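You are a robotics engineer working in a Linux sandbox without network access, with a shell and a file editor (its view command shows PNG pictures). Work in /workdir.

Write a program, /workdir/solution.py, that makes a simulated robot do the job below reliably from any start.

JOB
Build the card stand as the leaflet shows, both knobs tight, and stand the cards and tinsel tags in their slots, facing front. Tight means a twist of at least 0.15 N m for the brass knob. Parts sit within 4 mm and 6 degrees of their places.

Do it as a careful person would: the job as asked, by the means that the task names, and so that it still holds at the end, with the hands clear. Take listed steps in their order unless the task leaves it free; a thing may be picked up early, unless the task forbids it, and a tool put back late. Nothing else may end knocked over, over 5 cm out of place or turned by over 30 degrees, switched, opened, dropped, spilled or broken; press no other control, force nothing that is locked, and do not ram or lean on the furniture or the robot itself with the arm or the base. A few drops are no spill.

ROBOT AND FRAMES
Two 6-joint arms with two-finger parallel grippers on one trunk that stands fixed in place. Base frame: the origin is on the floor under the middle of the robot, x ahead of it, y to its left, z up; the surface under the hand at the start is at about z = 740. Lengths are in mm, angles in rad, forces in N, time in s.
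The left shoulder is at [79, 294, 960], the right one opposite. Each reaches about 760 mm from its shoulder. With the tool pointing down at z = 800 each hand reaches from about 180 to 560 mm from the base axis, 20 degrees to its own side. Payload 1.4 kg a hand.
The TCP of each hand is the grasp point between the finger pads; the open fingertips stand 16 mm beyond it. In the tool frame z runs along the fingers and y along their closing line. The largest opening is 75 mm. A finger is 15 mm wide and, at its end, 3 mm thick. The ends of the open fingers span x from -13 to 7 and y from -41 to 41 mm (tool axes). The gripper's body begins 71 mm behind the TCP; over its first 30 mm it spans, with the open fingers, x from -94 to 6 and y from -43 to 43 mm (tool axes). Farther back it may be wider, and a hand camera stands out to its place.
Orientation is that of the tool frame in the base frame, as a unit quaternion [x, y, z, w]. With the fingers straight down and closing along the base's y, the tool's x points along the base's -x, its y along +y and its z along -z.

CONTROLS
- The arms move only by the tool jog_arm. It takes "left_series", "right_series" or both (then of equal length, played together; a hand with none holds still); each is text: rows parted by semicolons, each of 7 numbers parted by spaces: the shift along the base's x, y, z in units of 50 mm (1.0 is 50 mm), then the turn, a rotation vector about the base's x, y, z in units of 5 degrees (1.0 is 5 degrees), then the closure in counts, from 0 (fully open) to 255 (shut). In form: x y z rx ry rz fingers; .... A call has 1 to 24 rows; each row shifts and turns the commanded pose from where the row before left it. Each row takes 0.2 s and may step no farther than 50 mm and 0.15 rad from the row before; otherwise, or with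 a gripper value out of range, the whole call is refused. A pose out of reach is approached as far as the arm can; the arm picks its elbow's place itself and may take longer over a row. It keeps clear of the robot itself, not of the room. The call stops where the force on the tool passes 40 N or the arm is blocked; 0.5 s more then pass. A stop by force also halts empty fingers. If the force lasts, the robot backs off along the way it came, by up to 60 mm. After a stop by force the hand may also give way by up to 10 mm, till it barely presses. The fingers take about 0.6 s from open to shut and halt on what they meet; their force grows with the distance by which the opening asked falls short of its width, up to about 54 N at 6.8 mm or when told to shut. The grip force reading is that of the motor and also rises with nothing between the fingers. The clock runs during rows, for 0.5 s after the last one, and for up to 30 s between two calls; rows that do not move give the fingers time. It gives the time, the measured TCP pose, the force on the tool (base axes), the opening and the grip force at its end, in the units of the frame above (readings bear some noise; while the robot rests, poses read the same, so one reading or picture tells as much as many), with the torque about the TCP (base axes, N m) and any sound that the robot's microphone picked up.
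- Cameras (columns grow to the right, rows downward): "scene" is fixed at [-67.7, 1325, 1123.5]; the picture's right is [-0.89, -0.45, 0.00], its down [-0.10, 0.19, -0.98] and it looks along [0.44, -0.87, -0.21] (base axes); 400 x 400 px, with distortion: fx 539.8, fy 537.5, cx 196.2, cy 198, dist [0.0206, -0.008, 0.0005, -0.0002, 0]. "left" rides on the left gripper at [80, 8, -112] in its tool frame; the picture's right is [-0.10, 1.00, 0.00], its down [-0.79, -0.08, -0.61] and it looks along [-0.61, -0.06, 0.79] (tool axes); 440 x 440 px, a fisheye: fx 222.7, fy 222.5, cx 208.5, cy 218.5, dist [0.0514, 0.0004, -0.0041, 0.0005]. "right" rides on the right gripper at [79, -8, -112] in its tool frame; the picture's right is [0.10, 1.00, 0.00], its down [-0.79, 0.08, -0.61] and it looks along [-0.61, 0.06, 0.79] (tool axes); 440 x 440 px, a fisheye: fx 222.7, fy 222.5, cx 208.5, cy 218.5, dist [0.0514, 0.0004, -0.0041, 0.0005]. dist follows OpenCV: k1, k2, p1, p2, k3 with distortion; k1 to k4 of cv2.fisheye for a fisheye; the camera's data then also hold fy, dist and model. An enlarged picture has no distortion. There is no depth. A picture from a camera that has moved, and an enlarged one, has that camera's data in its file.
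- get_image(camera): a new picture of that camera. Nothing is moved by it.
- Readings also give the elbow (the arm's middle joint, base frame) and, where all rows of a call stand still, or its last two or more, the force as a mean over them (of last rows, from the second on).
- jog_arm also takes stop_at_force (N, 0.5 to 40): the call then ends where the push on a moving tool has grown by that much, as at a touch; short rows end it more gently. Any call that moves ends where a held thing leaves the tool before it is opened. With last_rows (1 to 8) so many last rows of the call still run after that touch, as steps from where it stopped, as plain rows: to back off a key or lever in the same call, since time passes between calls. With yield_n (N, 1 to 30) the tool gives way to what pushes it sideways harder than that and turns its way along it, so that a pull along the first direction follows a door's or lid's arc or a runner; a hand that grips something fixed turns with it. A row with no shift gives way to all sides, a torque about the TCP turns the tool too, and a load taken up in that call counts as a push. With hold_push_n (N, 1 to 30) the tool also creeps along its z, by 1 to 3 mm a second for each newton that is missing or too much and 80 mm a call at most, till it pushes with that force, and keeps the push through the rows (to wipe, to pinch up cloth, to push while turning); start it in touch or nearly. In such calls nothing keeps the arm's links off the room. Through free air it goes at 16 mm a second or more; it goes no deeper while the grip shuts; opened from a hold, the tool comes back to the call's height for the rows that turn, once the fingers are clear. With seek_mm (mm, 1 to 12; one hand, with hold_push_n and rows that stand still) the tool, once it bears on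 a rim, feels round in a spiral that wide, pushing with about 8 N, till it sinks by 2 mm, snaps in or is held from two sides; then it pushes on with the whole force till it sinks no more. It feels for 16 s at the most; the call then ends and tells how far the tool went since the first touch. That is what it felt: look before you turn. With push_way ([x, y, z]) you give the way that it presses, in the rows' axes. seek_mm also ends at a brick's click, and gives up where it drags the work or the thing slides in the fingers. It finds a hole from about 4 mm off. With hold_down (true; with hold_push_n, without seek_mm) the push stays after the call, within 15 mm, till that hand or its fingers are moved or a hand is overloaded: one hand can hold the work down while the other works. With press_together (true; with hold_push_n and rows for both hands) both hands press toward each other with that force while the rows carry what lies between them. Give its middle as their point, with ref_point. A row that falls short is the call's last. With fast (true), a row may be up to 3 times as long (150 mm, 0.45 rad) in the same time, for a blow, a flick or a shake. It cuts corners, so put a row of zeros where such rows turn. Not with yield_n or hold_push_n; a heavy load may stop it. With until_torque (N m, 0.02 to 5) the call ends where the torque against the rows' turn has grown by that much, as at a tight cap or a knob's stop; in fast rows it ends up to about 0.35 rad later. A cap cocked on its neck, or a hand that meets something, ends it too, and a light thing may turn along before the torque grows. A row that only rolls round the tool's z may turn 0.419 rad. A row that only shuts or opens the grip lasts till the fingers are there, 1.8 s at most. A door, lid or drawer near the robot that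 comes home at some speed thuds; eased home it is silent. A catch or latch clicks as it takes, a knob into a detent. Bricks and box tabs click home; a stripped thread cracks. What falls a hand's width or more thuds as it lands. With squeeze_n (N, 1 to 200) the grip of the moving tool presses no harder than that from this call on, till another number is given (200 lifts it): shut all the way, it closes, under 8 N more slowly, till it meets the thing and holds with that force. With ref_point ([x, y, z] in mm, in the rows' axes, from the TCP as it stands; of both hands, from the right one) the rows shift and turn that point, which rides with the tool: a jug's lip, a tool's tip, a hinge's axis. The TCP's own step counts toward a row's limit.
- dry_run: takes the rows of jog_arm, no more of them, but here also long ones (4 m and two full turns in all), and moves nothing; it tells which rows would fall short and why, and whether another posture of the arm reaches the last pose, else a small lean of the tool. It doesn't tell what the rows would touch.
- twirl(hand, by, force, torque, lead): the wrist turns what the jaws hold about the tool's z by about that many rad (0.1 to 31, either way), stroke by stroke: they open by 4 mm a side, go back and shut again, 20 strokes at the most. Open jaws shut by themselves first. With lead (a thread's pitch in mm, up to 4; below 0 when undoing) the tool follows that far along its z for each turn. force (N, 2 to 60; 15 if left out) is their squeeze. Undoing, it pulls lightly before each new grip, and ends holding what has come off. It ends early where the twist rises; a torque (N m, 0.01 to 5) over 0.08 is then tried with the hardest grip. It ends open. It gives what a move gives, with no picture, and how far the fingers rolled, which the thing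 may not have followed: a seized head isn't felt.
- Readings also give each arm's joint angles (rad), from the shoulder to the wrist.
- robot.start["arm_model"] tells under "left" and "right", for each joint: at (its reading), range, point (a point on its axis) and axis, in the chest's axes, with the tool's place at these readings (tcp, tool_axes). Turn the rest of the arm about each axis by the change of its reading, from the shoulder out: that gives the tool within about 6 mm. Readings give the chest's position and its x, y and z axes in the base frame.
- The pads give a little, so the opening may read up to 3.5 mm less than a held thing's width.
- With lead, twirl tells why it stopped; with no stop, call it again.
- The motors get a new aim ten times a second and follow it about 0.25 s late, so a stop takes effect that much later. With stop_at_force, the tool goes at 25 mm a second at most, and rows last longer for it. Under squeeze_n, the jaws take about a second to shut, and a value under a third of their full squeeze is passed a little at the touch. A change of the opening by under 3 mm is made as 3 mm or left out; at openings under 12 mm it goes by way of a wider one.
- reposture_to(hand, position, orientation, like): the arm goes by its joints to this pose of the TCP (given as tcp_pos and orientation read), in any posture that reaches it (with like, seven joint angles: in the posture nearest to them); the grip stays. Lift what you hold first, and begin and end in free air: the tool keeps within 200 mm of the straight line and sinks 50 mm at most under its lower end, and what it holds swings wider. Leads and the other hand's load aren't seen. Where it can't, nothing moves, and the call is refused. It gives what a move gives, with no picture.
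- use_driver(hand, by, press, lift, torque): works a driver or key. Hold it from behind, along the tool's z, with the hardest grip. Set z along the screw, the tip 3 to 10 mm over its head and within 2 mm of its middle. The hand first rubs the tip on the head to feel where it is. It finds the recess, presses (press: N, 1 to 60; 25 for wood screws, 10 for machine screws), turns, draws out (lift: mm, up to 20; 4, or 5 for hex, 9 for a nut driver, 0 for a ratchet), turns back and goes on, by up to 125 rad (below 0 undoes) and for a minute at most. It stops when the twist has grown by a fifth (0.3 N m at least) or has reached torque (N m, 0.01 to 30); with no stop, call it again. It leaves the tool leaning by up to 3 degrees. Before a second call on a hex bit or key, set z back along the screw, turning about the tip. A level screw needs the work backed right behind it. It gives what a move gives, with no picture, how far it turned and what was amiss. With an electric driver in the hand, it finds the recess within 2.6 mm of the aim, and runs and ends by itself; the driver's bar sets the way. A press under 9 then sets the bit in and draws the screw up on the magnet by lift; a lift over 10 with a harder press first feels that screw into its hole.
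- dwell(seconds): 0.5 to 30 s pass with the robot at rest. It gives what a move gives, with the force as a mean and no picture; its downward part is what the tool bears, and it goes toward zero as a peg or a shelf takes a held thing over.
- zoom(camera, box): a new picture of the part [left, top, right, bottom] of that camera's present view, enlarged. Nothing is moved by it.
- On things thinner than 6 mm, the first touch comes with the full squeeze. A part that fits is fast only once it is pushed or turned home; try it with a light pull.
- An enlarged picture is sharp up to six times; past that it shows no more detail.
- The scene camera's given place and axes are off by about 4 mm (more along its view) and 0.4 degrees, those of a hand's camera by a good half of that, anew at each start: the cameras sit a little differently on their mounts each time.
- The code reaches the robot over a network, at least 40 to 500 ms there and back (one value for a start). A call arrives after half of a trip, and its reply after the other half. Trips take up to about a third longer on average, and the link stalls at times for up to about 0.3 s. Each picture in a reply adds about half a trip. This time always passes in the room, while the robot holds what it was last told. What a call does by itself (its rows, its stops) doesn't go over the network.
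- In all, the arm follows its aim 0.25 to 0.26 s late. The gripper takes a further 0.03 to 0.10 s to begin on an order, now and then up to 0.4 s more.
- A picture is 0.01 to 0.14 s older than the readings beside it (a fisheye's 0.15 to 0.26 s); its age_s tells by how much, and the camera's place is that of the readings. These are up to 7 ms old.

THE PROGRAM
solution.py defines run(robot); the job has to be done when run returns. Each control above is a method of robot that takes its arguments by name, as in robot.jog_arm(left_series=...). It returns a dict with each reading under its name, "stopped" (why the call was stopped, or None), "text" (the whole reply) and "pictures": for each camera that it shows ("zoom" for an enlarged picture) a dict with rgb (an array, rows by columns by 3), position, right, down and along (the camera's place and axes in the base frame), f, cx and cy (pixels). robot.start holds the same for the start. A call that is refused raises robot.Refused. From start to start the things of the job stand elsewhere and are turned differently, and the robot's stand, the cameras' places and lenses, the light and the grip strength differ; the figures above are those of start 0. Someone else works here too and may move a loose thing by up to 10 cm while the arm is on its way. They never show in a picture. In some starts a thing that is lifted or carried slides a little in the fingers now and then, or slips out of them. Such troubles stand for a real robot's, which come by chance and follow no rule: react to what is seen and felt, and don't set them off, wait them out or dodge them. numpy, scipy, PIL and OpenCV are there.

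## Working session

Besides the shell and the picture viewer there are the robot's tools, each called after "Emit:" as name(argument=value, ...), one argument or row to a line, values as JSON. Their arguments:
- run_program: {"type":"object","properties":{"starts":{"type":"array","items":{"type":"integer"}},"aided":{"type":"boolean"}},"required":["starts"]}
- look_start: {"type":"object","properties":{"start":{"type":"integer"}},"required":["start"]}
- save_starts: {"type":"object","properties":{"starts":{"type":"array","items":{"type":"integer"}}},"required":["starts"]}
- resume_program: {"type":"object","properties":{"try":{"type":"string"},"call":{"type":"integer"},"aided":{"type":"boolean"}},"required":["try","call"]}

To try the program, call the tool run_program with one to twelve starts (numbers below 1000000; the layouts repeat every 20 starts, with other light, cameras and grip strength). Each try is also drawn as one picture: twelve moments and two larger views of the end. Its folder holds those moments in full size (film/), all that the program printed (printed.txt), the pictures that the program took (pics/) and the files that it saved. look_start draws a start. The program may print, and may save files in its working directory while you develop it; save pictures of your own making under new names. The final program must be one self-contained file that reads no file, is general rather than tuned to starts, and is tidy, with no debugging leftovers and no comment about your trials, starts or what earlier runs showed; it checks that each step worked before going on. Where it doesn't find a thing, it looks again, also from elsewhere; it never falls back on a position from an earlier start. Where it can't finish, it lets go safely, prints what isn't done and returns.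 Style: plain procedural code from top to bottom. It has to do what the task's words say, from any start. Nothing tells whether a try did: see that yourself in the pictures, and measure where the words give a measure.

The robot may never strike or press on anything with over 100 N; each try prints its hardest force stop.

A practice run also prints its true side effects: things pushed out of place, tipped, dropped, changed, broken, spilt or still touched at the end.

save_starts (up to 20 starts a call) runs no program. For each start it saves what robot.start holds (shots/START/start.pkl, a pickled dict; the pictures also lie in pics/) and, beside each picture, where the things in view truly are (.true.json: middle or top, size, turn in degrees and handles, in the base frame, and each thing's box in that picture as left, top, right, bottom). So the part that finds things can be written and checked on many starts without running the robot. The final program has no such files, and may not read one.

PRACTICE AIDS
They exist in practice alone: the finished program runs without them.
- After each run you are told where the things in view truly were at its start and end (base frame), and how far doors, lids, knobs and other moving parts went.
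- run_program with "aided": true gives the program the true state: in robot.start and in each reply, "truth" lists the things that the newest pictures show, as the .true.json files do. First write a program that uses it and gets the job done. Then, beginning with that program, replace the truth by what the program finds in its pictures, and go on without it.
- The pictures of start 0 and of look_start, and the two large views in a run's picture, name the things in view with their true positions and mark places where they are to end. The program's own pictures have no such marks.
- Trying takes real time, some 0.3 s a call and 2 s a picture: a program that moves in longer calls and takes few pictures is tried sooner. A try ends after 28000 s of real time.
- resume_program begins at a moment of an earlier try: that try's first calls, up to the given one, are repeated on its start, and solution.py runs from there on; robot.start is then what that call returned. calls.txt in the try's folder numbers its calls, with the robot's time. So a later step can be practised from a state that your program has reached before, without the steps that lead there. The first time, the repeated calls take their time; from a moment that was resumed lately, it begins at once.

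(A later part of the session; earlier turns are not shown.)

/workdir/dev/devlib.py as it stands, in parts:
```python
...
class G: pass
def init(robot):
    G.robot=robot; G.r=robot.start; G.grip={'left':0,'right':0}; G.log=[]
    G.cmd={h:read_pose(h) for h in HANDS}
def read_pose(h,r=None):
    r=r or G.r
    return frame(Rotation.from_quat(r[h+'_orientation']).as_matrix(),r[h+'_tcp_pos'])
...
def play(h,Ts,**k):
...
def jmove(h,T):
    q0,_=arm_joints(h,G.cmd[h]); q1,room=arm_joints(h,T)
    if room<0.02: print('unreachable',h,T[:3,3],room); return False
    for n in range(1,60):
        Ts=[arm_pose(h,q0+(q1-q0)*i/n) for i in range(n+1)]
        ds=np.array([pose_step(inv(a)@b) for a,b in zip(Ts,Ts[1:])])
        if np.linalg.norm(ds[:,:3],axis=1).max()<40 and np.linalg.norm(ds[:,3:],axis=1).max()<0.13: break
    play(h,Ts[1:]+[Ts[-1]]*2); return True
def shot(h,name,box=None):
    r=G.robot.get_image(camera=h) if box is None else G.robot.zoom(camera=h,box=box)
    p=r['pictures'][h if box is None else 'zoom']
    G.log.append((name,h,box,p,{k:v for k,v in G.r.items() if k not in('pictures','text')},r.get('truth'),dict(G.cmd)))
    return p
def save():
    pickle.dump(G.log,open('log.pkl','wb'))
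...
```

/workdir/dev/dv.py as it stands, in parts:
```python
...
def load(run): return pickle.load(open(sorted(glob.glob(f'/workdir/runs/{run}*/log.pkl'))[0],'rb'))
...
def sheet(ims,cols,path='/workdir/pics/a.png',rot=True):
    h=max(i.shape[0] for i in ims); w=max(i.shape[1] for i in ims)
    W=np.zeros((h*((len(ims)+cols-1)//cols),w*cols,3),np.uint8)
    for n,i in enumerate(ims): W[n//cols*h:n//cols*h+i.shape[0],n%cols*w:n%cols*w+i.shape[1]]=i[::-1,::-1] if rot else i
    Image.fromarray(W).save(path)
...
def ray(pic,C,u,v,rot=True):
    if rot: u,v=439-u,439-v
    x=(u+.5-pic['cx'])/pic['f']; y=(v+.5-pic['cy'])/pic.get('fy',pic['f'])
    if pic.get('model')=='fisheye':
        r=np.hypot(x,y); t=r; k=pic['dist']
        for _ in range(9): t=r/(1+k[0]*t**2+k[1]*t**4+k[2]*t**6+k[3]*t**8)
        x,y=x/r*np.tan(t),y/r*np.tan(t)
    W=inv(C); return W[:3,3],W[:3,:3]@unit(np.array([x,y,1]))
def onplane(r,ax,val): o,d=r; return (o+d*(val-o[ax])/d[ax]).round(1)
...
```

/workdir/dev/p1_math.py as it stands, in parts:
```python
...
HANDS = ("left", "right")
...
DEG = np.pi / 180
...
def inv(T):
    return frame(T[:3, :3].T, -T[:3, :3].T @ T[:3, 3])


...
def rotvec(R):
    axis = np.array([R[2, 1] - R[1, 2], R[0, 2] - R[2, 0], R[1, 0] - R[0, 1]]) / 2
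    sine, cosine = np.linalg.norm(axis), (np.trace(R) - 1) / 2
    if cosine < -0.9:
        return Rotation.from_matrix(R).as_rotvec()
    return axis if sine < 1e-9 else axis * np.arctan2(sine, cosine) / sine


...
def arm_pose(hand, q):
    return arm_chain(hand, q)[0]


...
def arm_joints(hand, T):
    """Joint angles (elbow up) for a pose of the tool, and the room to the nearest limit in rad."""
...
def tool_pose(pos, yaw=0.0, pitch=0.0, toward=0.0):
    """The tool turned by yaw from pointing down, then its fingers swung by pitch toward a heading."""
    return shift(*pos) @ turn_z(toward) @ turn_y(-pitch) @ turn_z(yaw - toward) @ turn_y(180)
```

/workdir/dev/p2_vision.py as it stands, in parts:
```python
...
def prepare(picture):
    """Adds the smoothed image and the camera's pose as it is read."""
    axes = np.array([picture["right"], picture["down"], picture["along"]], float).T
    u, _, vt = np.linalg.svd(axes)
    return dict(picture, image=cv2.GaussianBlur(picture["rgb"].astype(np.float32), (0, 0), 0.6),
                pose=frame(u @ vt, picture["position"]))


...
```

```bash
cd /workdir/dev; python3 -c "
exec(open('dv.py').read())
for r in ['005','008','009']:
    L=load(r); print(r,[(i,e[0],e[1][0],None if e[2] is None else e[2][2]-e[2][0]) for i,e in enumerate(L)])
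"; cat e1.py; cat ../runs/006*/printed.txt | head -60
```

```text
005 [(0, 'rack', 'r', None), (1, 'rack', 'r', 130), (2, 'rack', 'r', 130), (3, 'rack', 'r', 130), (4, 'rack', 'r', 130), (5, 'rack', 'r', 130), (6, 'rack', 'r', 130), (7, 'rack', 'r', 130), (8, 'rack', 'r', None), (9, 'rack', 'r', 130), (10, 'rack', 'r', 130), (11, 'rack', 'r', 130), (12, 'base', 'l', None), (13, 'base', 'l', 130), (14, 'base', 'l', 130), (15, 'base', 'l', 130), (16, 'base', 'l', 130), (17, 'rails', 'l', None), (18, 'rails', 'l', 150), (19, 'rails', 'l', 150), (20, 'rails', 'l', 150), (21, 'rails', 'l', 150)]
008 [(0, 'rack', 'r', None), (1, 'rack', 'r', 130), (2, 'rack', 'r', 130), (3, 'rack', 'r', 130), (4, 'rack', 'r', 130), (5, 'rack', 'r', None), (6, 'rack', 'r', 130), (7, 'rack', 'r', 130), (8, 'rack', 'r', 130), (9, 'rack', 'r', 130), (10, 'posts', 'r', None), (11, 'posts', 'r', 100), (12, 'posts', 'r', 100), (13, 'rack', 'l', None), (14, 'rack', 'l', 130), (15, 'rack', 'l', 130), (16, 'rack', 'l', 130), (17, 'rack', 'l', 130), (18, 'posts', 'l', None), (19, 'posts', 'l', 100), (20, 'posts', 'l', 100), (21, 'rails', 'l', None), (22, 'rails', 'l', 130), (23, 'rails', 'l', 130), (24, 'rails', 'l', 130), (25, 'rails', 'l', 130), (26, 'rails', 'l', None), (27, 'rails', 'l', 130), (28, 'rails', 'l', 130), (29, 'rails', 'l', 130), (30, 'rails', 'l', 130), (31, 'finger', 'l', None), (32, 'finger', 'l', 150), (33, 'finger', 'l', None), (34, 'finger', 'l', 150), (35, 'finger', 'l', None), (36, 'finger', 'l', 150), (37, 'hand', 'r', None), (38, 'hand', 'r', 110), (39, 'hand', 's', None), (40, 'hand', 's', 130)]
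009 [(0, 'rails', 'l', None), (1, 'rails', 'l', 130), (2, 'rails', 'l', 130), (3, 'rails', 'l', 130), (4, 'rails', 'l', 130), (5, 'rails', 'l', 130), (6, 'rails', 'l', 130), (7, 'rails', 'l', None), (8, 'rails', 'l', 130), (9, 'rails', 'l', 130), (10, 'rails', 'l', 130), (11, 'rails', 'l', 130), (12, 'rails', 'l', None), (13, 'rails', 'l', 130), (14, 'rails', 'l', 130), (15, 'rails', 'l', 130), (16, 'rails', 'l', 130), (17, 'rails', 'l', None), (18, 'rails', 'l', 130), (19, 'rails', 'l', 130), (20, 'rails', 'l', 130), (21, 'rails', 'l', 130), (22, 'rails', 'l', 130), (23, 'rails', 'l', 130), (24, 'posts', 'l', None), (25, 'posts', 'l', 100), (26, 'posts', 'l', 100), (27, 'posts', 'l', None), (28, 'posts', 'l', 100), (29, 'posts', 'l', 100), (30, 'finger', 'l', None), (31, 'finger', 'l', 150), (32, 'finger', 'l', None), (33, 'finger', 'l', 150), (34, 'finger', 'l', None), (35, 'finger', 'l', 150), (36, 'hand', 's', None), (37, 'hand', 's', 130), (38, 'posts', 'r', None), (39, 'posts', 'r', 74)]
def view(h,name,cam,at,pts,w,off=15):
    for dz in range(0,100,10):
        T=look_pose(np.array(cam,float)-[0,0,dz],at,0,off-dz/10)
        if arm_joints(h,T)[1]>0.05: break
    print(name,T[:3,3].round())
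    if T[2,3]<840 or not jmove(h,T): return
    f=shot(h,name)
    for P in pts: zoom_at(h,name,f,P,w)
def run(robot):
    init(robot)
    jmove('right',tool_pose([260,-480,980]))
    Q=[[430,150,760],[630,150,760],[420,280,770],[600,280,770],[450,440,760],[630,410,760]]
    view('left','rails',[300,280,1000],[500,280,770],Q,130,20)
    view('left','rails',[380,20,950],[520,220,770],Q[:4],130,20)
    view('left','rails',[350,520,950],[520,330,770],Q[2:],130,20)
    view('left','rails',[420,280,1000],[500,280,770],Q,130,20)
    Q=[[362,-100,760],[362,90,750]]
    view('left','posts',[230,0,950],[362,0,750],Q,100,20)
    view('left','posts',[300,150,950],[362,-50,750],Q,100,20)
    jmove('left',tool_pose([400,300,900],0,0))
    for g in (0,150,255):
        G.grip['left']=g; play('left',[G.cmd['left']]*5)
        f=shot('left','finger'); zoom_at('left','finger',f,read_pose('left')[:3,3],150)
    f=shot('scene','hand'); zoom_at('scene','hand',f,[400,300,980],130)
    view('right','posts',[300,-280,900],[362,-100,750],Q[:1],74,20)
    save()
left goto [420 200 860] err [-4.7 -2.   2.3] [-0.3  0.2  0.2] None [-6.0, 1.0, -0.2]
a [415.3 198.  862.3] [0.248 0.611 0.    1.497 1.035 1.566 0.251] [-6.0, 1.0, -0.2] 0.0 1.6 None
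0 +1 [417.2 198.  861.5] [0.246 0.616 0.    1.489 1.035 1.566 0.25 ] [-4.6, 0.4, 0.5] 0.0 2.9 None
0 +1 [420.6 197.6 862.2] [0.246 0.623 0.    1.475 1.037 1.566 0.25 ] [-3.8, 0.5, -0.4] 0.0 4.2 None
0 +1 [422.5 197.7 861.8] [0.244 0.632 0.    1.464 1.04  1.566 0.248] [-4.3, 0.2, -0.2] 0.0 5.3 None
0 +1 [423.7 197.4 861.8] [0.244 0.635 0.    1.457 1.042 1.566 0.248] [-3.0, 1.3, 0.0] 0.0 6.4 None
0 +1 [424.8 197.5 862.7] [0.243 0.637 0.    1.45  1.047 1.566 0.246] [-3.9, 0.2, -0.1] 0.0 7.6 None
0 +1 [426.6 198.1 862.8] [0.241 0.644 0.    1.438 1.052 1.566 0.244] [-3.3, 0.9, -0.7] 0.0 8.7 None
0 +1 [429.3 197.8 863.1] [0.241 0.654 0.    1.419 1.061 1.566 0.244] [-4.3, 1.3, 0.8] 0.0 9.9 None
0 -1 [429.6 197.7 863.2] [0.241 0.654 0.    1.419 1.059 1.566 0.244] [0.1, -0.3, -0.2] 0.0 11.0 None
0 -1 [429.6 197.6 863.2] [0.241 0.654 0.    1.421 1.059 1.566 0.244] [1.3, 0.6, 0.2] 0.0 12.2 None
0 -1 [425.5 198.3 859.8] [0.241 0.654 0.    1.436 1.056 1.566 0.244] [1.3, -0.3, 1.1] 0.0 13.4 None
0 -1 [424.2 198.4 858.5] [0.241 0.654 0.    1.443 1.054 1.566 0.244] [2.8, -0.5, 0.6] 0.0 14.7 None
0 -1 [421.8 199.7 856.1] [0.241 0.653 0.    1.457 1.047 1.566 0.244] [6.2, -3.3, -0.1] 0.0 15.8 None
0 -1 [419.8 199.  855.3] [0.243 0.648 0.    1.468 1.042 1.566 0.244] [3.9, -1.0, 1.1] 0.0 17.0 None
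0 -1 [418.8 199.7 855.7] [0.241 0.642 0.    1.475 1.04  1.566 0.244] [3.1, -0.7, -0.5] 0.0 18.3 None
0 -1 [418.6 199.4 855.7] [0.243 0.642 0.    1.475 1.04  1.566 0.244] [3.5, -0.2, 0.5] 0.0 19.4 None
0 -1 [417.  199.7 856.1] [0.243 0.635 0.    1.485 1.035 1.566 0.244] [3.4, -0.5, -0.1] 0.0 20.5 None
1 +1 [416.4 200.5 856.2] [0.241 0.632 0.    1.491 1.033 1.566 0.244] [5.0, -0.8, -0.6] 0.0 21.8 None
1 +1 [416.3 201.  856.4] [0.239 0.63  0.    1.491 1.033 1.566 0.244] [3.9, -0.5, -1.1] 0.0 22.9 None
1 +1 [416.2 201.5 856.3] [0.239 0.63  0.    1.492 1.033 1.566 0.243] [3.3, -1.0, -0.2] 0.0 24.1 None
1 +1 [416.  203.  856.4] [0.236 0.628 0.    1.496 1.033 1.566 0.239] [3.0, -1.3, 0.2] 0.0 25.4 None
1 +1 [415.4 204.5 857. ] [0.232 0.625 0.    1.499 1.033 1.566 0.236] [5.8, -2.1, -1.0] 0.0 26.6 None
1 +1 [415.7 206.1 856.8] [0.229 0.625 0.    1.499 1.033 1.566 0.232] [3.0, -0.8, -0.3] 0.0 27.7 None
1 +1 [415.2 207.6 857.2] [0.225 0.621 0.    1.504 1.031 1.566 0.23 ] [2.9, -0.4, 1.4] 0.0 28.8 None
1 -1 [415.2 207.5 857.2] [0.225 0.621 0.    1.504 1.031 1.566 0.23 ] [2.0, -1.3, -0.7] 0.0 30.0 None
1 -1 [415.1 206.2 857.3] [0.229 0.621 0.    1.504 1.031 1.566 0.23 ] [1.5, -0.6, -0.7] 0.0 31.3 None
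1 -1 [414.9 206.  857.4] [0.23  0.621 0.    1.504 1.031 1.566 0.23 ] [1.6, -1.2, -1.8] 0.0 32.4 None
1 -1 [414.6 205.2 857.2] [0.232 0.621 0.    1.504 1.031 1.566 0.232] [0.7, -0.7, -0.5] 0.0 33.5 None
1 -1 [414.9 204.7 857. ] [0.232 0.621 0.    1.504 1.03  1.566 0.234] [-1.3, 0.6, 0.1] 0.0 34.7 None
1 -1 [414.5 204.  857.3] [0.236 0.621 0.    1.504 1.031 1.566 0.236] [-0.1, 0.7, -0.2] 0.0 35.9 None
1 -1 [414.6 202.  857.5] [0.239 0.621 0.    1.503 1.031 1.566 0.239] [-0.9, 1.5, -0.9] 0.0 37.0 None
1 -1 [414.5 200.2 857.7] [0.243 0.621 0.    1.501 1.031 1.566 0.243] [-1.3, 0.5, -1.3] 0.0 38.2 None
1 -1 [414.6 199.3 857.8] [0.246 0.621 0.    1.501 1.031 1.566 0.246] [-1.3, 0.9, -1.0] 0.0 39.5 None
2 +1 [415.8 198.7 859. ] [0.246 0.621 0.    1.494 1.033 1.566 0.246] [-2.2, 0.9, -0.7] 0.0 40.6 None
2 +1 [415.3 198.5 859.2] [0.246 0.621 0.    1.494 1.035 1.566 0.248] [-0.6, 1.2, -0.7] 0.0 41.8 None
2 +1 [414.6 198.4 859.6] [0.248 0.621 0.    1.494 1.04  1.566 0.248] [-3.3, 1.1, -1.4] 0.0 42.9 None
2 +1 [414.8 198.5 860.9] [0.248 0.62  0.    1.489 1.045 1.566 0.248] [-0.5, 1.3, -1.0] 0.0 44.1 None
2 +1 [414.6 198.6 861.9] [0.246 0.621 0.    1.485 1.051 1.566 0.248] [-3.4, 1.3, -1.4] 0.0 45.2 None
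2 +1 [415.2 198.3 863.6] [0.248 0.621 0.    1.478 1.058 1.566 0.248] [-2.8, 1.1, -1.1] 0.0 46.4 None
2 +1 [414.8 198.3 863.9] [0.248 0.62  0.    1.478 1.059 1.566 0.248] [-1.7, 0.3, -0.8] 0.0 47.6 None
2 -1 [414.9 198.2 864. ] [0.248 0.62  0.    1.478 1.059 1.566 0.248] [-0.6, 0.4, -1.3] 0.0 48.9 None
2 -1 [415.5 197.9 864. ] [0.248 0.62  0.    1.478 1.058 1.566 0.248] [1.9, 0.1, -0.8] 0.0 50.1 None
2 -1 [415.5 197.9 863.9] [0.248 0.62  0.    1.478 1.058 1.566 0.248] [0.7, 0.1, -1.2] 0.0 51.3 None
2 -1 [416.7 197.7 863.5] [0.248 0.62  0.    1.478 1.051 1.566 0.248] [1.2, -0.9, 0.7] 0.0 52.4 None
2 -1 [417.3 197.5 863.3] [0.248 0.62  0.    1.478 1.049 1.566 0.248] [0.9, 0.9, 0.4] 0.0 53.5 None
2 -1 [418.1 197.2 862.8] [0.248 0.62  0.    1.478 1.044 1.566 0.248] [2.7, -0.3, -0.4] 0.0 54.7 None
2 -1 [417.8 197.3 862.1] [0.248 0.62  0.    1.482 1.038 1.566 0.248] [1.7, 0.2, 0.6] 0.0 55.9 None
2 -1 [418.9 197.3 861.1] [0.248 0.621 0.    1.485 1.033 1.566 0.248] [1.5, 0.0, 1.4] 0.0 57.0 None
2 -1 [416.7 197.7 858.4] [0.248 0.62  0.    1.497 1.025 1.566 0.248] [2.8, -0.3, 0.4] 0.0 58.2 None
time_s: 58.2
left_tcp_pos: [416.7, 197.7, 858.4]
left_orientation: [0.0, 1.0, -0.003, -0.001]
left_contact_force: [2.8, -0.3, 0.4]
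left_wrist_torque: [-0.01, 0.03, -0.05]
left_width: 0.0
left_grip_force: 43.7
left_joint angles: [0.248, 0.62, 0.0, 1.497, 1.025, 1.566, 0.248]
left_elbow: [228.0, 257.0, 1175.0]
right_tcp_pos: [297.5, -408.1, 998.2]
```

```bash
cd /workdir/dev; python3 -c "
exec(open('dv.py').read())
A=load('008'); B=load('009')
ims=[A[38][3]['rgb'],A[40][3]['rgb'],B[37][3]['rgb'],B[30][3]['rgb'],B[34][3]['rgb'],B[35][3]['rgb']]
sheet(ims,3,rot=False)
"
```

```text
(no output)
```

View /workdir/pics/a.png

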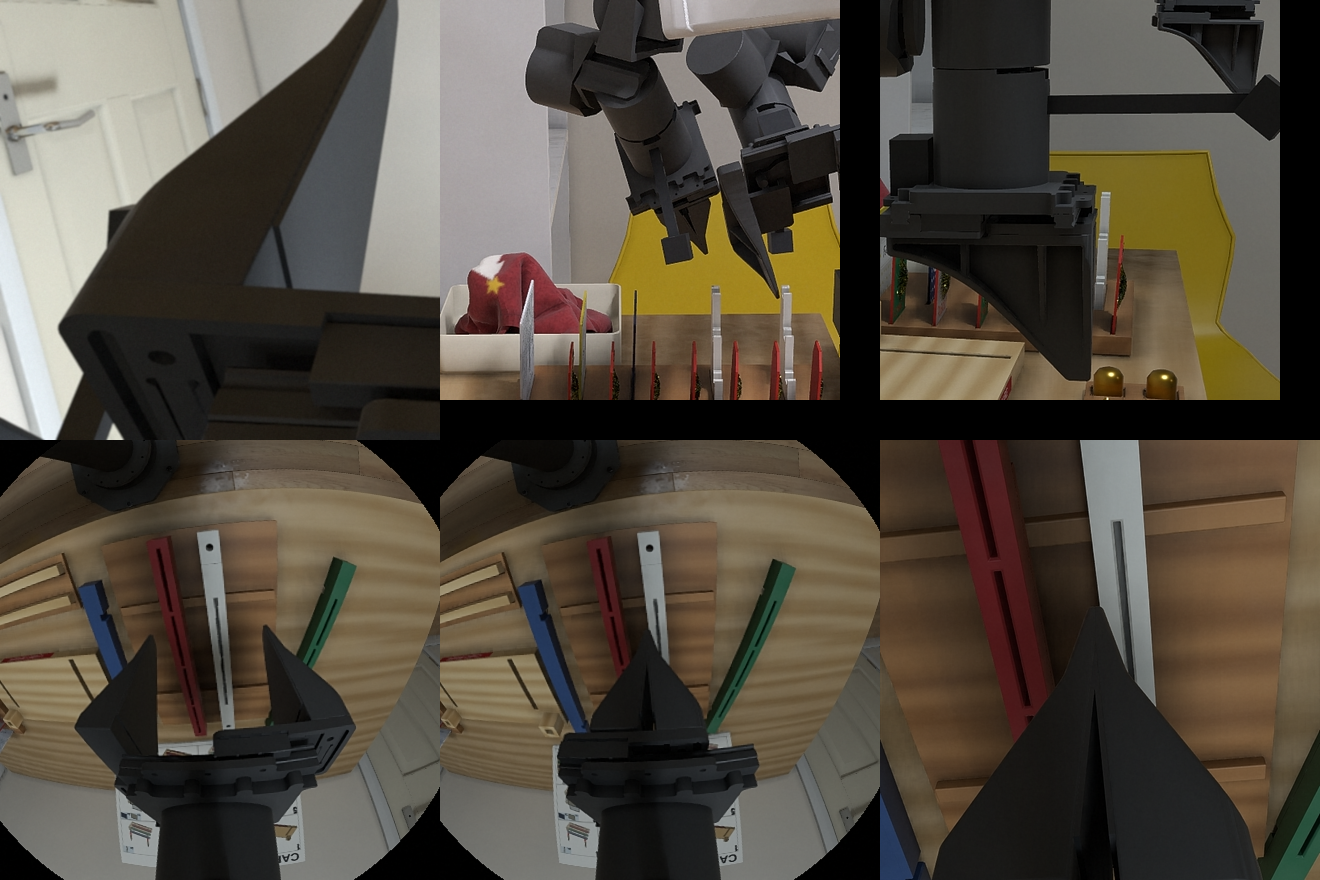

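```bash
cd /workdir/dev; python3 -c "
exec(open('dv.py').read())
B=load('009'); e=B[35]; p=prepare(e[3]); C=inv(p['pose'])@read_pose('left',e[4])
print(inv(C).round(3), e[3]['right'],e[3]['position'])
for u,v in [(218,167),(210,175),(185,245),(150,285),(110,340),(65,400),(58,435),(228,175),(250,235),(300,300),(370,395),(380,435),(215,250),(208,430),(232,430)]:
    print(u,v,onplane(ray(p,C,u,v,False),0,7))
e=B[37]; p=prepare(e[3]); C=inv(p['pose'])@read_pose('left',e[4])
for u,v in [(186,380),(211,380),(150,340),(100,292),(60,268),(10,255),(10,240),(5,195),(215,190),(215,235),(55,180),(168,180),(55,68),(168,68),(170,105),(360,100),(385,75),(398,135),(10,135)]:
    print(u,v,onplane(ray(p,C,u,v,False),1,0))
"
cat > e1.py <<'EOF'
def both(paths,grip=255):
    kw={}
    for h,qs in paths.items():
        rs=[]
        for q in qs:
            T=arm_pose(h,q); C=G.cmd[h]
            d=np.r_[(T[:3,3]-C[:3,3])/50,rotvec(T[:3,:3]@C[:3,:3].T)/(5*DEG)]
            rs.append(' '.join('%.5f'%v for v in d)+' %d'%G.grip[h]); G.cmd[h]=T
        kw[h+'_series']=';'.join(rs)
    G.r=G.robot.jog_arm(**kw)
    if G.r['stopped']: print(G.r['stopped'])
def rec(tag,goal):
    G.log.append((tag,{h:(goal[h],arm_joints(h,G.cmd[h])[0],arm_joints(h,read_pose(h))[0],G.r[h+'_contact_force']) for h in HANDS}))
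def run(robot):
    import time
    init(robot); rng=np.random.default_rng(1)
    for n,(PL,PR) in enumerate([(tool_pose([430,200,900]),tool_pose([480,-150,900],90,25,90)),(tool_pose([300,350,860],30),tool_pose([560,-200,920],20,50,20))]):
        jmove('left',PL); jmove('right',PR)
        q0={h:arm_joints(h,G.cmd[h])[0] for h in HANDS}
        for a in np.r_[np.arange(0,.031,.003),np.arange(.027,-.031,-.003),np.arange(-.027,.001,.003)]:
            g={h:q0[h]+a*np.array([1,1,-1,1,1,1]) for h in HANDS}
            both({h:[g[h]] for h in HANDS}); rec(('loop',n),g)
        A=np.array([.6,1,1,.6,.6,.6])*np.array([1,1,-1,1,1,1])
        for name,seq in [('none',[0,0]),
                         ('d1',[a*(-1)**i for i,a in enumerate(np.linspace(.035,.008,11))]+[0]),
                         ('d2',[x for i,a in enumerate(np.linspace(.024,.006,8)) for x in [a*(-1)**i]*2]+[0]),
                         ('d3',[a*(-1)**i for i,a in enumerate(np.linspace(.035,.008,23))]+[0])]:
            for k in range(8):
                g={h:q0[h]+rng.normal(size=6)*.006 for h in HANDS}
                both({h:[g[h]+A*a for a in seq] for h in HANDS}); rec((name,n),g)
    save()
EOF
cat p1_math.py devlib.py e1.py > ../solution.py
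```

```text
[[-9.70000e-02 -7.87000e-01 -6.10000e-01  8.03370e+01]
 [ 9.95000e-01 -7.70000e-02 -5.80000e-02  7.01000e+00]
 [-1.00000e-03 -6.13000e-01  7.90000e-01 -1.11791e+02]
 [ 0.00000e+00  0.00000e+00  0.00000e+00  1.00000e+00]] [ 0.1047  0.9945 -0.0027] [ 318.9  307.  1012.1]
218 167 [ 7.   0.1 13.9]
210 175 [ 7.  -1.8 10.6]
185 245 [  7.   -6.6 -15.6]
150 285 [  7.  -12.7 -27.1]
110 340 [  7.  -18.4 -40.5]
65 400 [  7.  -23.7 -52.6]
58 435 [  7.  -23.5 -58.8]
228 175 [7.  2.4 9.9]
250 235 [  7.    6.5 -14. ]
300 300 [  7.   14.4 -34. ]
370 395 [  7.   22.3 -55.2]
380 435 [  7.   22.3 -62. ]
215 250 [  7.   -0.5 -18. ]
208 430 [  7.   -1.5 -59.5]
232 430 [  7.    2.  -59.8]
186 380 [-4.   0.  13.8]
211 380 [ 8.7  0.  13. ]
150 340 [-23.3   0.   -6.5]
100 292 [-49.7   0.  -30.6]
60 268 [-70.6   0.  -42.2]
10 255 [-96.7   0.  -47.9]
10 240 [-96.8   0.  -55.8]
5 195 [-99.6   0.  -78.9]
215 190 [  5.6   0.  -84.8]
215 235 [  6.8   0.  -62.4]
55 180 [-74.    0.  -87.3]
168 180 [-17.6   0.  -89. ]
55 68 [ -75.     0.  -142.3]
168 68 [ -19.9    0.  -143.1]
170 105 [ -18.1    0.  -125.6]
360 100 [  71.     0.  -129.6]
385 75 [  81.3    0.  -141.3]
398 135 [  89.7    0.  -113.7]
10 135 [ -97.2    0.  -109.2]
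```

Emit:
run_program(
  starts=[5,22],
)

```text
start 5: the program ran to its end; ended at 348 s after 150 calls; force stops 0; side effects: none; picture: runs/010_start5/film.png
truly, at the start (base frame, mm): stand base middle [424.0, 97.0, 768.0], turned -89.0 degrees; stepped side middle [232.0, -286.0, 804.0], turned -91.0 degrees; stepped side middle [312.0, -288.0, 804.0], turned -91.0 degrees; red rail middle [364.0, 405.0, 770.0], turned 2.0 degrees; green rail middle [360.0, 509.0, 770.0], turned 2.0 degrees; blue rail middle [366.0, 353.0, 770.0], turned 2.0 degrees; post middle [233.0, 131.0, 753.0], turned 84.0 degrees; post middle [277.0, 126.0, 753.0], turned 84.0 degrees; top bar middle [362.0, 457.0, 767.0], turned 2.0 degrees; tinsel tag middle [254.0, -164.0, 795.0], turned -91.0 degrees; tinsel tag middle [297.0, -164.0, 795.0], turned -91.0 degrees; tinsel tag middle [383.0, -166.0, 795.0], turned -91.0 degrees; tinsel tag middle [469.0, -167.0, 795.0], turned -91.0 degrees; tinsel tag middle [211.0, -163.0, 795.0], turned -91.0 degrees; tinsel tag middle [340.0, -165.0, 795.0], turned -91.0 degrees; tinsel tag middle [426.0, -166.0, 795.0], turned -91.0 degrees
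truly, at the end (base frame, mm): stand base middle [424.0, 97.0, 768.0], turned -89.0 degrees; stepped side middle [232.0, -286.0, 804.0], turned -91.0 degrees; stepped side middle [312.0, -288.0, 804.0], turned -91.0 degrees; red rail middle [364.0, 405.0, 770.0], turned 2.0 degrees; green rail middle [360.0, 509.0, 770.0], turned 2.0 degrees; blue rail middle [366.0, 353.0, 770.0], turned 2.0 degrees; post middle [233.0, 131.0, 753.0], turned 84.0 degrees; post middle [277.0, 126.0, 753.0], turned 84.0 degrees; top bar middle [362.0, 457.0, 767.0], turned 2.0 degrees; tinsel tag middle [254.0, -164.0, 795.0], turned -91.0 degrees; tinsel tag middle [297.0, -164.0, 795.0], turned -91.0 degrees; tinsel tag middle [383.0, -166.0, 795.0], turned -91.0 degrees; tinsel tag middle [469.0, -167.0, 795.0], turned -91.0 degrees; tinsel tag middle [211.0, -163.0, 795.0], turned -91.0 degrees; tinsel tag middle [340.0, -165.0, 795.0], turned -91.0 degrees; tinsel tag middle [426.0, -166.0, 795.0], turned -91.0 degrees

start 22: the program ran to its end; ended at 323 s after 150 calls; force stops 0; side effects: none; picture: runs/010_start22/film.png
truly, at the start (base frame, mm): stand base middle [552.0, -75.0, 768.0], turned -93.0 degrees; stepped side middle [393.0, -438.0, 804.0], turned -90.0 degrees; stepped side middle [473.0, -438.0, 804.0], turned -90.0 degrees; red rail middle [520.0, 253.0, 770.0], turned 11.0 degrees; green rail middle [493.0, 442.0, 759.0], turned 159.0 degrees; blue rail middle [530.0, 202.0, 770.0], turned 11.0 degrees; post middle [357.0, 4.0, 753.0], turned 95.0 degrees; post middle [401.0, 8.0, 753.0], turned 95.0 degrees; top bar middle [510.0, 304.0, 767.0], turned 11.0 degrees; tinsel tag middle [413.0, -315.0, 795.0], turned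 -90.0 degrees; tinsel tag middle [456.0, -315.0, 795.0], turned -90.0 degrees; tinsel tag middle [542.0, -315.0, 795.0], turned -90.0 degrees; tinsel tag middle [628.0, -315.0, 795.0], turned -90.0 degrees; tinsel tag middle [370.0, -315.0, 795.0], turned -90.0 degrees; tinsel tag middle [499.0, -315.0, 795.0], turned -90.0 degrees; tinsel tag middle [585.0, -315.0, 795.0], turned -90.0 degrees
truly, at the end (base frame, mm): stand base middle [552.0, -75.0, 768.0], turned -93.0 degrees; stepped side middle [393.0, -438.0, 804.0], turned -90.0 degrees; stepped side middle [473.0, -438.0, 804.0], turned -90.0 degrees; red rail middle [520.0, 253.0, 770.0], turned 11.0 degrees; green rail middle [493.0, 442.0, 759.0], turned 159.0 degrees; blue rail middle [530.0, 202.0, 770.0], turned 11.0 degrees; post middle [357.0, 4.0, 753.0], turned 95.0 degrees; post middle [401.0, 8.0, 753.0], turned 95.0 degrees; top bar middle [510.0, 304.0, 767.0], turned 11.0 degrees; tinsel tag middle [413.0, -315.0, 795.0], turned -90.0 degrees; tinsel tag middle [456.0, -315.0, 795.0], turned -90.0 degrees; tinsel tag middle [542.0, -315.0, 795.0], turned -90.0 degrees; tinsel tag middle [628.0, -315.0, 795.0], turned -90.0 degrees; tinsel tag middle [370.0, -315.0, 795.0], turned -90.0 degrees; tinsel tag middle [499.0, -315.0, 795.0], turned -90.0 degrees; tinsel tag middle [585.0, -315.0, 795.0], turned -90.0 degrees
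```

```bash
cd /workdir/dev; cat > a1.py <<'EOF'
exec(open('dv.py').read())
np.set_printoptions(precision=1,suppress=True,linewidth=170)
im=np.full((4*2*110,6*220,3),255,np.uint8); row=0
for run in ['010_start5','010_start22']:
    L=load(run)
    for n in (0,1):
        for h in HANDS:
            E=[e[1][h] for e in L if e[0]==('loop',n)]
            a=np.array([e[1] for e in E]); q=np.array([e[2] for e in E]); 
            for j in range(6):
                x=(a[:,j]-a[0,j])*1000; y=(q[:,j]-a[:,j])*1000
                pts=np.stack([j*220+110+x*3,row*110+55-(y-y.mean())*2.5],1).astype(np.int32)
                cv2.polylines(im,[pts],False,(0,0,200),1,cv2.LINE_AA); cv2.putText(im,'%.0f +-%.0f'%(y.mean(),np.ptp(y)/2),(j*220+5,row*110+12),0,.4,(0,0,0))
            row+=1
            s=f'{run} {n} {h[0]} '
            for name in ('none','d1','d2','d3'):
                E=[e[1][h] for e in L if e[0]==(name,n)]
                d=np.array([e[2]-e[0] for e in E])*1000
                p=np.array([arm_pose(h,e[2])[:3,3]-arm_pose(h,e[0])[:3,3] for e in E])
                s+=f'\n   {name} mean{d.mean(0)} sd{d.std(0)} pos sd{p.std(0)}'
            print(s)
Image.fromarray(im).save('/workdir/pics/a.png')
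EOF
python3 a1.py
```

```text
010_start5 0 l 
   none mean[-2.7 -3.4  1.  -0.9 -4.2 -4.9] sd[3.3 6.  3.3 3.  3.5 5.2] pos sd[1.1 1.3 2.3]
   d1 mean[ 1.2  3.6 -1.5  3.4  0.3  0.2] sd[1.  2.3 2.4 2.9 1.2 1.1] pos sd[0.8 0.3 0.9]
   d2 mean[ 0.3  4.  -3.7  3.4  0.9  0.4] sd[1.6 2.7 4.9 2.7 1.4 1.8] pos sd[0.6 0.6 0.8]
   d3 mean[ 1.7  2.9 -2.3  3.   1.4  0.7] sd[1.  1.7 1.9 1.9 1.2 1.5] pos sd[0.6 0.4 0.6]
010_start5 0 r 
   none mean[-0.6 -7.5  5.6 -1.9 -0.4 -1. ] sd[2.4 4.6 6.9 4.2 5.8 5.2] pos sd[1.3 0.8 1. ]
   d1 mean[ 0.4  1.3  4.4 -2.4  1.1  0. ] sd[1.7 2.7 4.7 2.7 1.8 1.2] pos sd[0.6 0.7 1.1]
   d2 mean[-0.8 -0.3  7.  -4.   0.9  0. ] sd[1.4 2.1 4.3 1.8 1.  2.2] pos sd[0.7 0.7 1. ]
   d3 mean[-1.3  1.5  1.1 -2.   1.6 -1.6] sd[0.9 3.1 5.  3.8 1.  1.4] pos sd[0.6 0.4 0.8]
010_start5 1 l 
   none mean[ 1.5 -0.7 -0.3  0.8 -1.4 -1.4] sd[2.  3.5 5.5 3.8 4.6 4.5] pos sd[1.9 0.7 1.4]
   d1 mean[ 4.6  4.5 -0.9  3.1  1.7  2.5] sd[1.7 1.9 2.  1.8 1.2 2.4] pos sd[0.6 0.3 0.6]
   d2 mean[5.  1.8 0.2 2.4 2.3 2.5] sd[1.9 1.9 2.  1.7 1.2 1.5] pos sd[0.7 0.6 0.3]
   d3 mean[ 6.4  4.1 -0.5  2.5  3.   2.9] sd[1.4 2.1 2.2 1.7 0.4 1.8] pos sd[0.7 0.4 0.4]
010_start5 1 r 
   none mean[-0.7  3.8 -4.1 -0.   0.9 -2.4] sd[3.5 6.1 5.  3.7 1.9 3.8] pos sd[1.1 1.7 2.7]
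   d1 mean[-0.7  9.5 -5.5  0.4  5.  -1.9] sd[1.6 2.1 1.7 2.4 1.9 1.4] pos sd[0.7 0.6 0.7]
   d2 mean[-2.2 11.  -3.4 -2.3  1.7 -3.4] sd[1.9 2.6 2.9 3.1 3.4 1. ] pos sd[0.6 0.7 1.2]
   d3 mean[-0.2 10.7 -6.6 -0.1  5.9 -2.7] sd[1.6 0.8 2.6 4.2 2.9 1.7] pos sd[1.  0.4 1. ]
010_start22 0 l 
   none mean[-1.9 -8.3  7.6 -0.2 -2.7 -1.3] sd[3.7 5.4 3.8 4.4 2.6 3.6] pos sd[1.6 1.1 2.2]
   d1 mean[-0.2  3.4 -0.9  2.3  1.  -0.5] sd[1.4 2.5 3.3 2.4 1.1 2.2] pos sd[0.5 0.5 0.6]
   d2 mean[ 0.8  3.9 -4.3  4.7  2.1  2.4] sd[1.6 2.  5.1 3.1 0.9 2.3] pos sd[0.7 0.7 1.3]
   d3 mean[ 1.1  2.  -4.4  5.7  1.   2.1] sd[1.  1.1 2.9 3.8 1.  1.6] pos sd[0.6 0.4 0.6]
010_start22 0 r 
   none mean[-0.5 -1.5  4.   1.  -2.1  2.7] sd[2.5 4.  5.  5.5 5.1 3.4] pos sd[1.4 1.  1.8]
   d1 mean[ 0.9  2.3  2.8 -0.7  2.1  1.8] sd[1.4 1.9 5.9 4.3 0.7 2.2] pos sd[0.7 0.6 1.3]
   d2 mean[ 0.1 -0.4  0.8  1.2  1.9  0.9] sd[1.4 3.7 7.8 4.8 1.1 1.8] pos sd[0.8 0.7 1.4]
   d3 mean[-1.6  4.6 -1.8 -1.4  2.4  0.3] sd[1.1 1.8 3.9 2.5 2.1 2.6] pos sd[0.8 0.5 0.9]
010_start22 1 l 
   none mean[ 1.5 -4.8 -3.2  2.1  0.6  0.9] sd[2.8 3.1 6.2 4.6 3.6 4.3] pos sd[1.9 0.9 1.5]
   d1 mean[2.3 1.9 0.4 2.3 1.5 2.5] sd[1.6 2.3 1.6 1.6 0.9 1.3] pos sd[0.5 0.3 0.3]
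   d2 mean[ 4.7  2.9 -1.3  4.4  2.   5.4] sd[1.8 3.  3.  1.5 1.  2.9] pos sd[0.9 0.5 0.4]
   d3 mean[ 5.1  2.9 -0.3  1.6  2.   4. ] sd[1.  2.6 2.1 1.7 0.8 0.8] pos sd[0.5 0.3 0.4]
010_start22 1 r 
   none mean[-1.2  4.6 -4.   0.1 -0.9 -1.8] sd[3.3 6.4 4.8 4.7 3.8 4.4] pos sd[1.  1.6 2.9]
   d1 mean[-1.3 11.5 -7.6  0.7  3.2 -1.7] sd[1.2 2.6 4.  2.5 2.5 1.9] pos sd[0.8 0.4 1.2]
   d2 mean[-2.2 10.8 -4.9 -1.9 -0.3 -1.6] sd[1.5 2.2 4.9 3.6 2.7 1.5] pos sd[0.8 0.4 1. ]
   d3 mean[-1.1 12.  -7.9  2.2  3.3 -1.6] sd[2.5 1.8 3.  3.  3.2 1.8] pos sd[0.5 0.8 0.8]
```

View /workdir/pics/a.png

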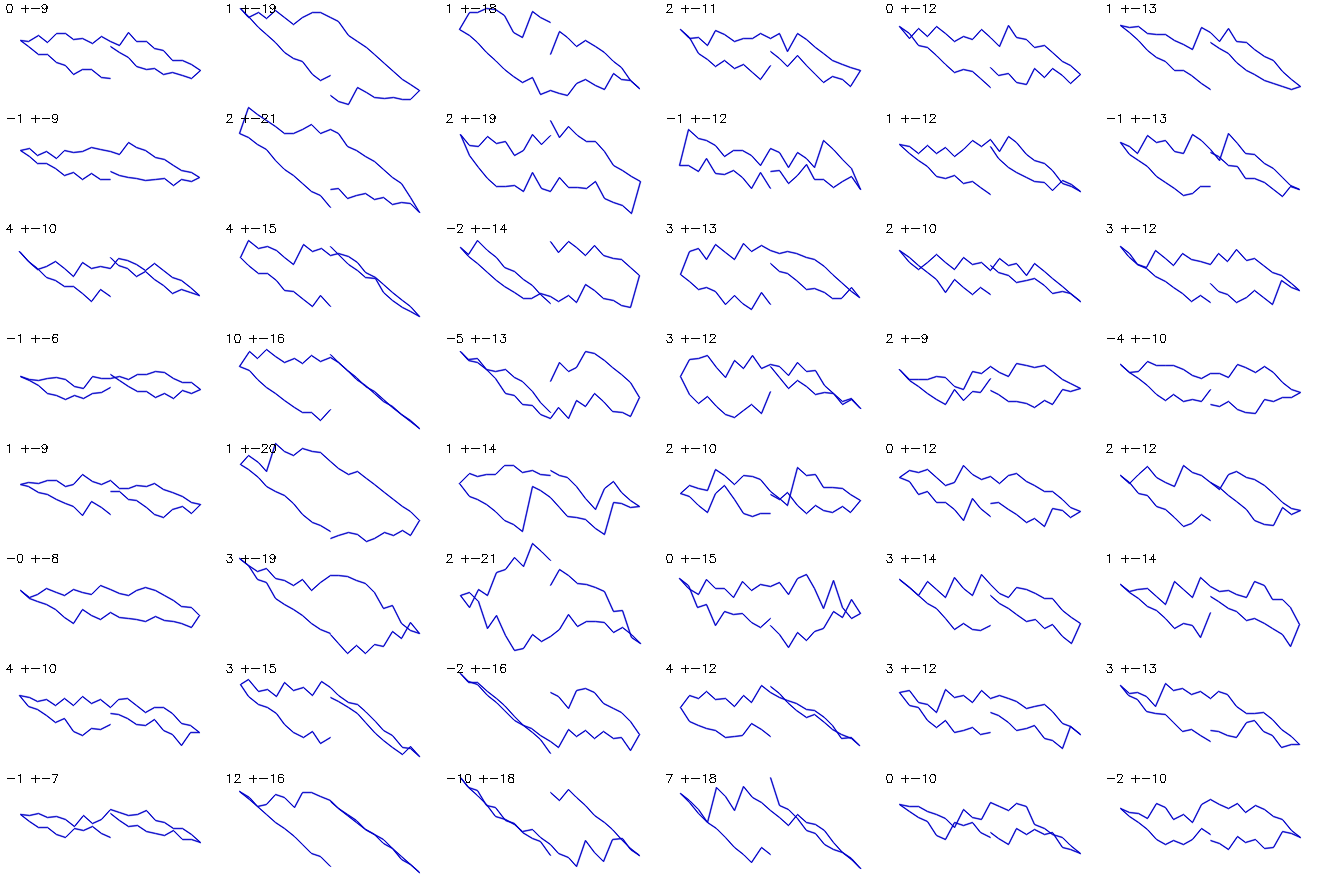

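```bash
cd /workdir/dev
cat > e1.py <<'EOF'
def run(robot):
    init(robot)
    for h,pos,hd,pit in [('left',[335,130,995],-15,18),('left',[380,420,995],10,15),('right',[300,-330,995],0,20),('right',[335,-130,995],20,18)]:
        jmove(h,tool_pose(pos,hd,pit,hd)); shot(h,'over')
    G.grip['left']=150; play('left',[G.cmd['left']]*4); print(G.r['left_width'])
    G.grip['left']=200; play('left',[G.cmd['left']]*4); print(G.r['left_width'])
    save()
EOF
cat p1_math.py devlib.py e1.py > ../solution.py
```

```text
(no output)
```

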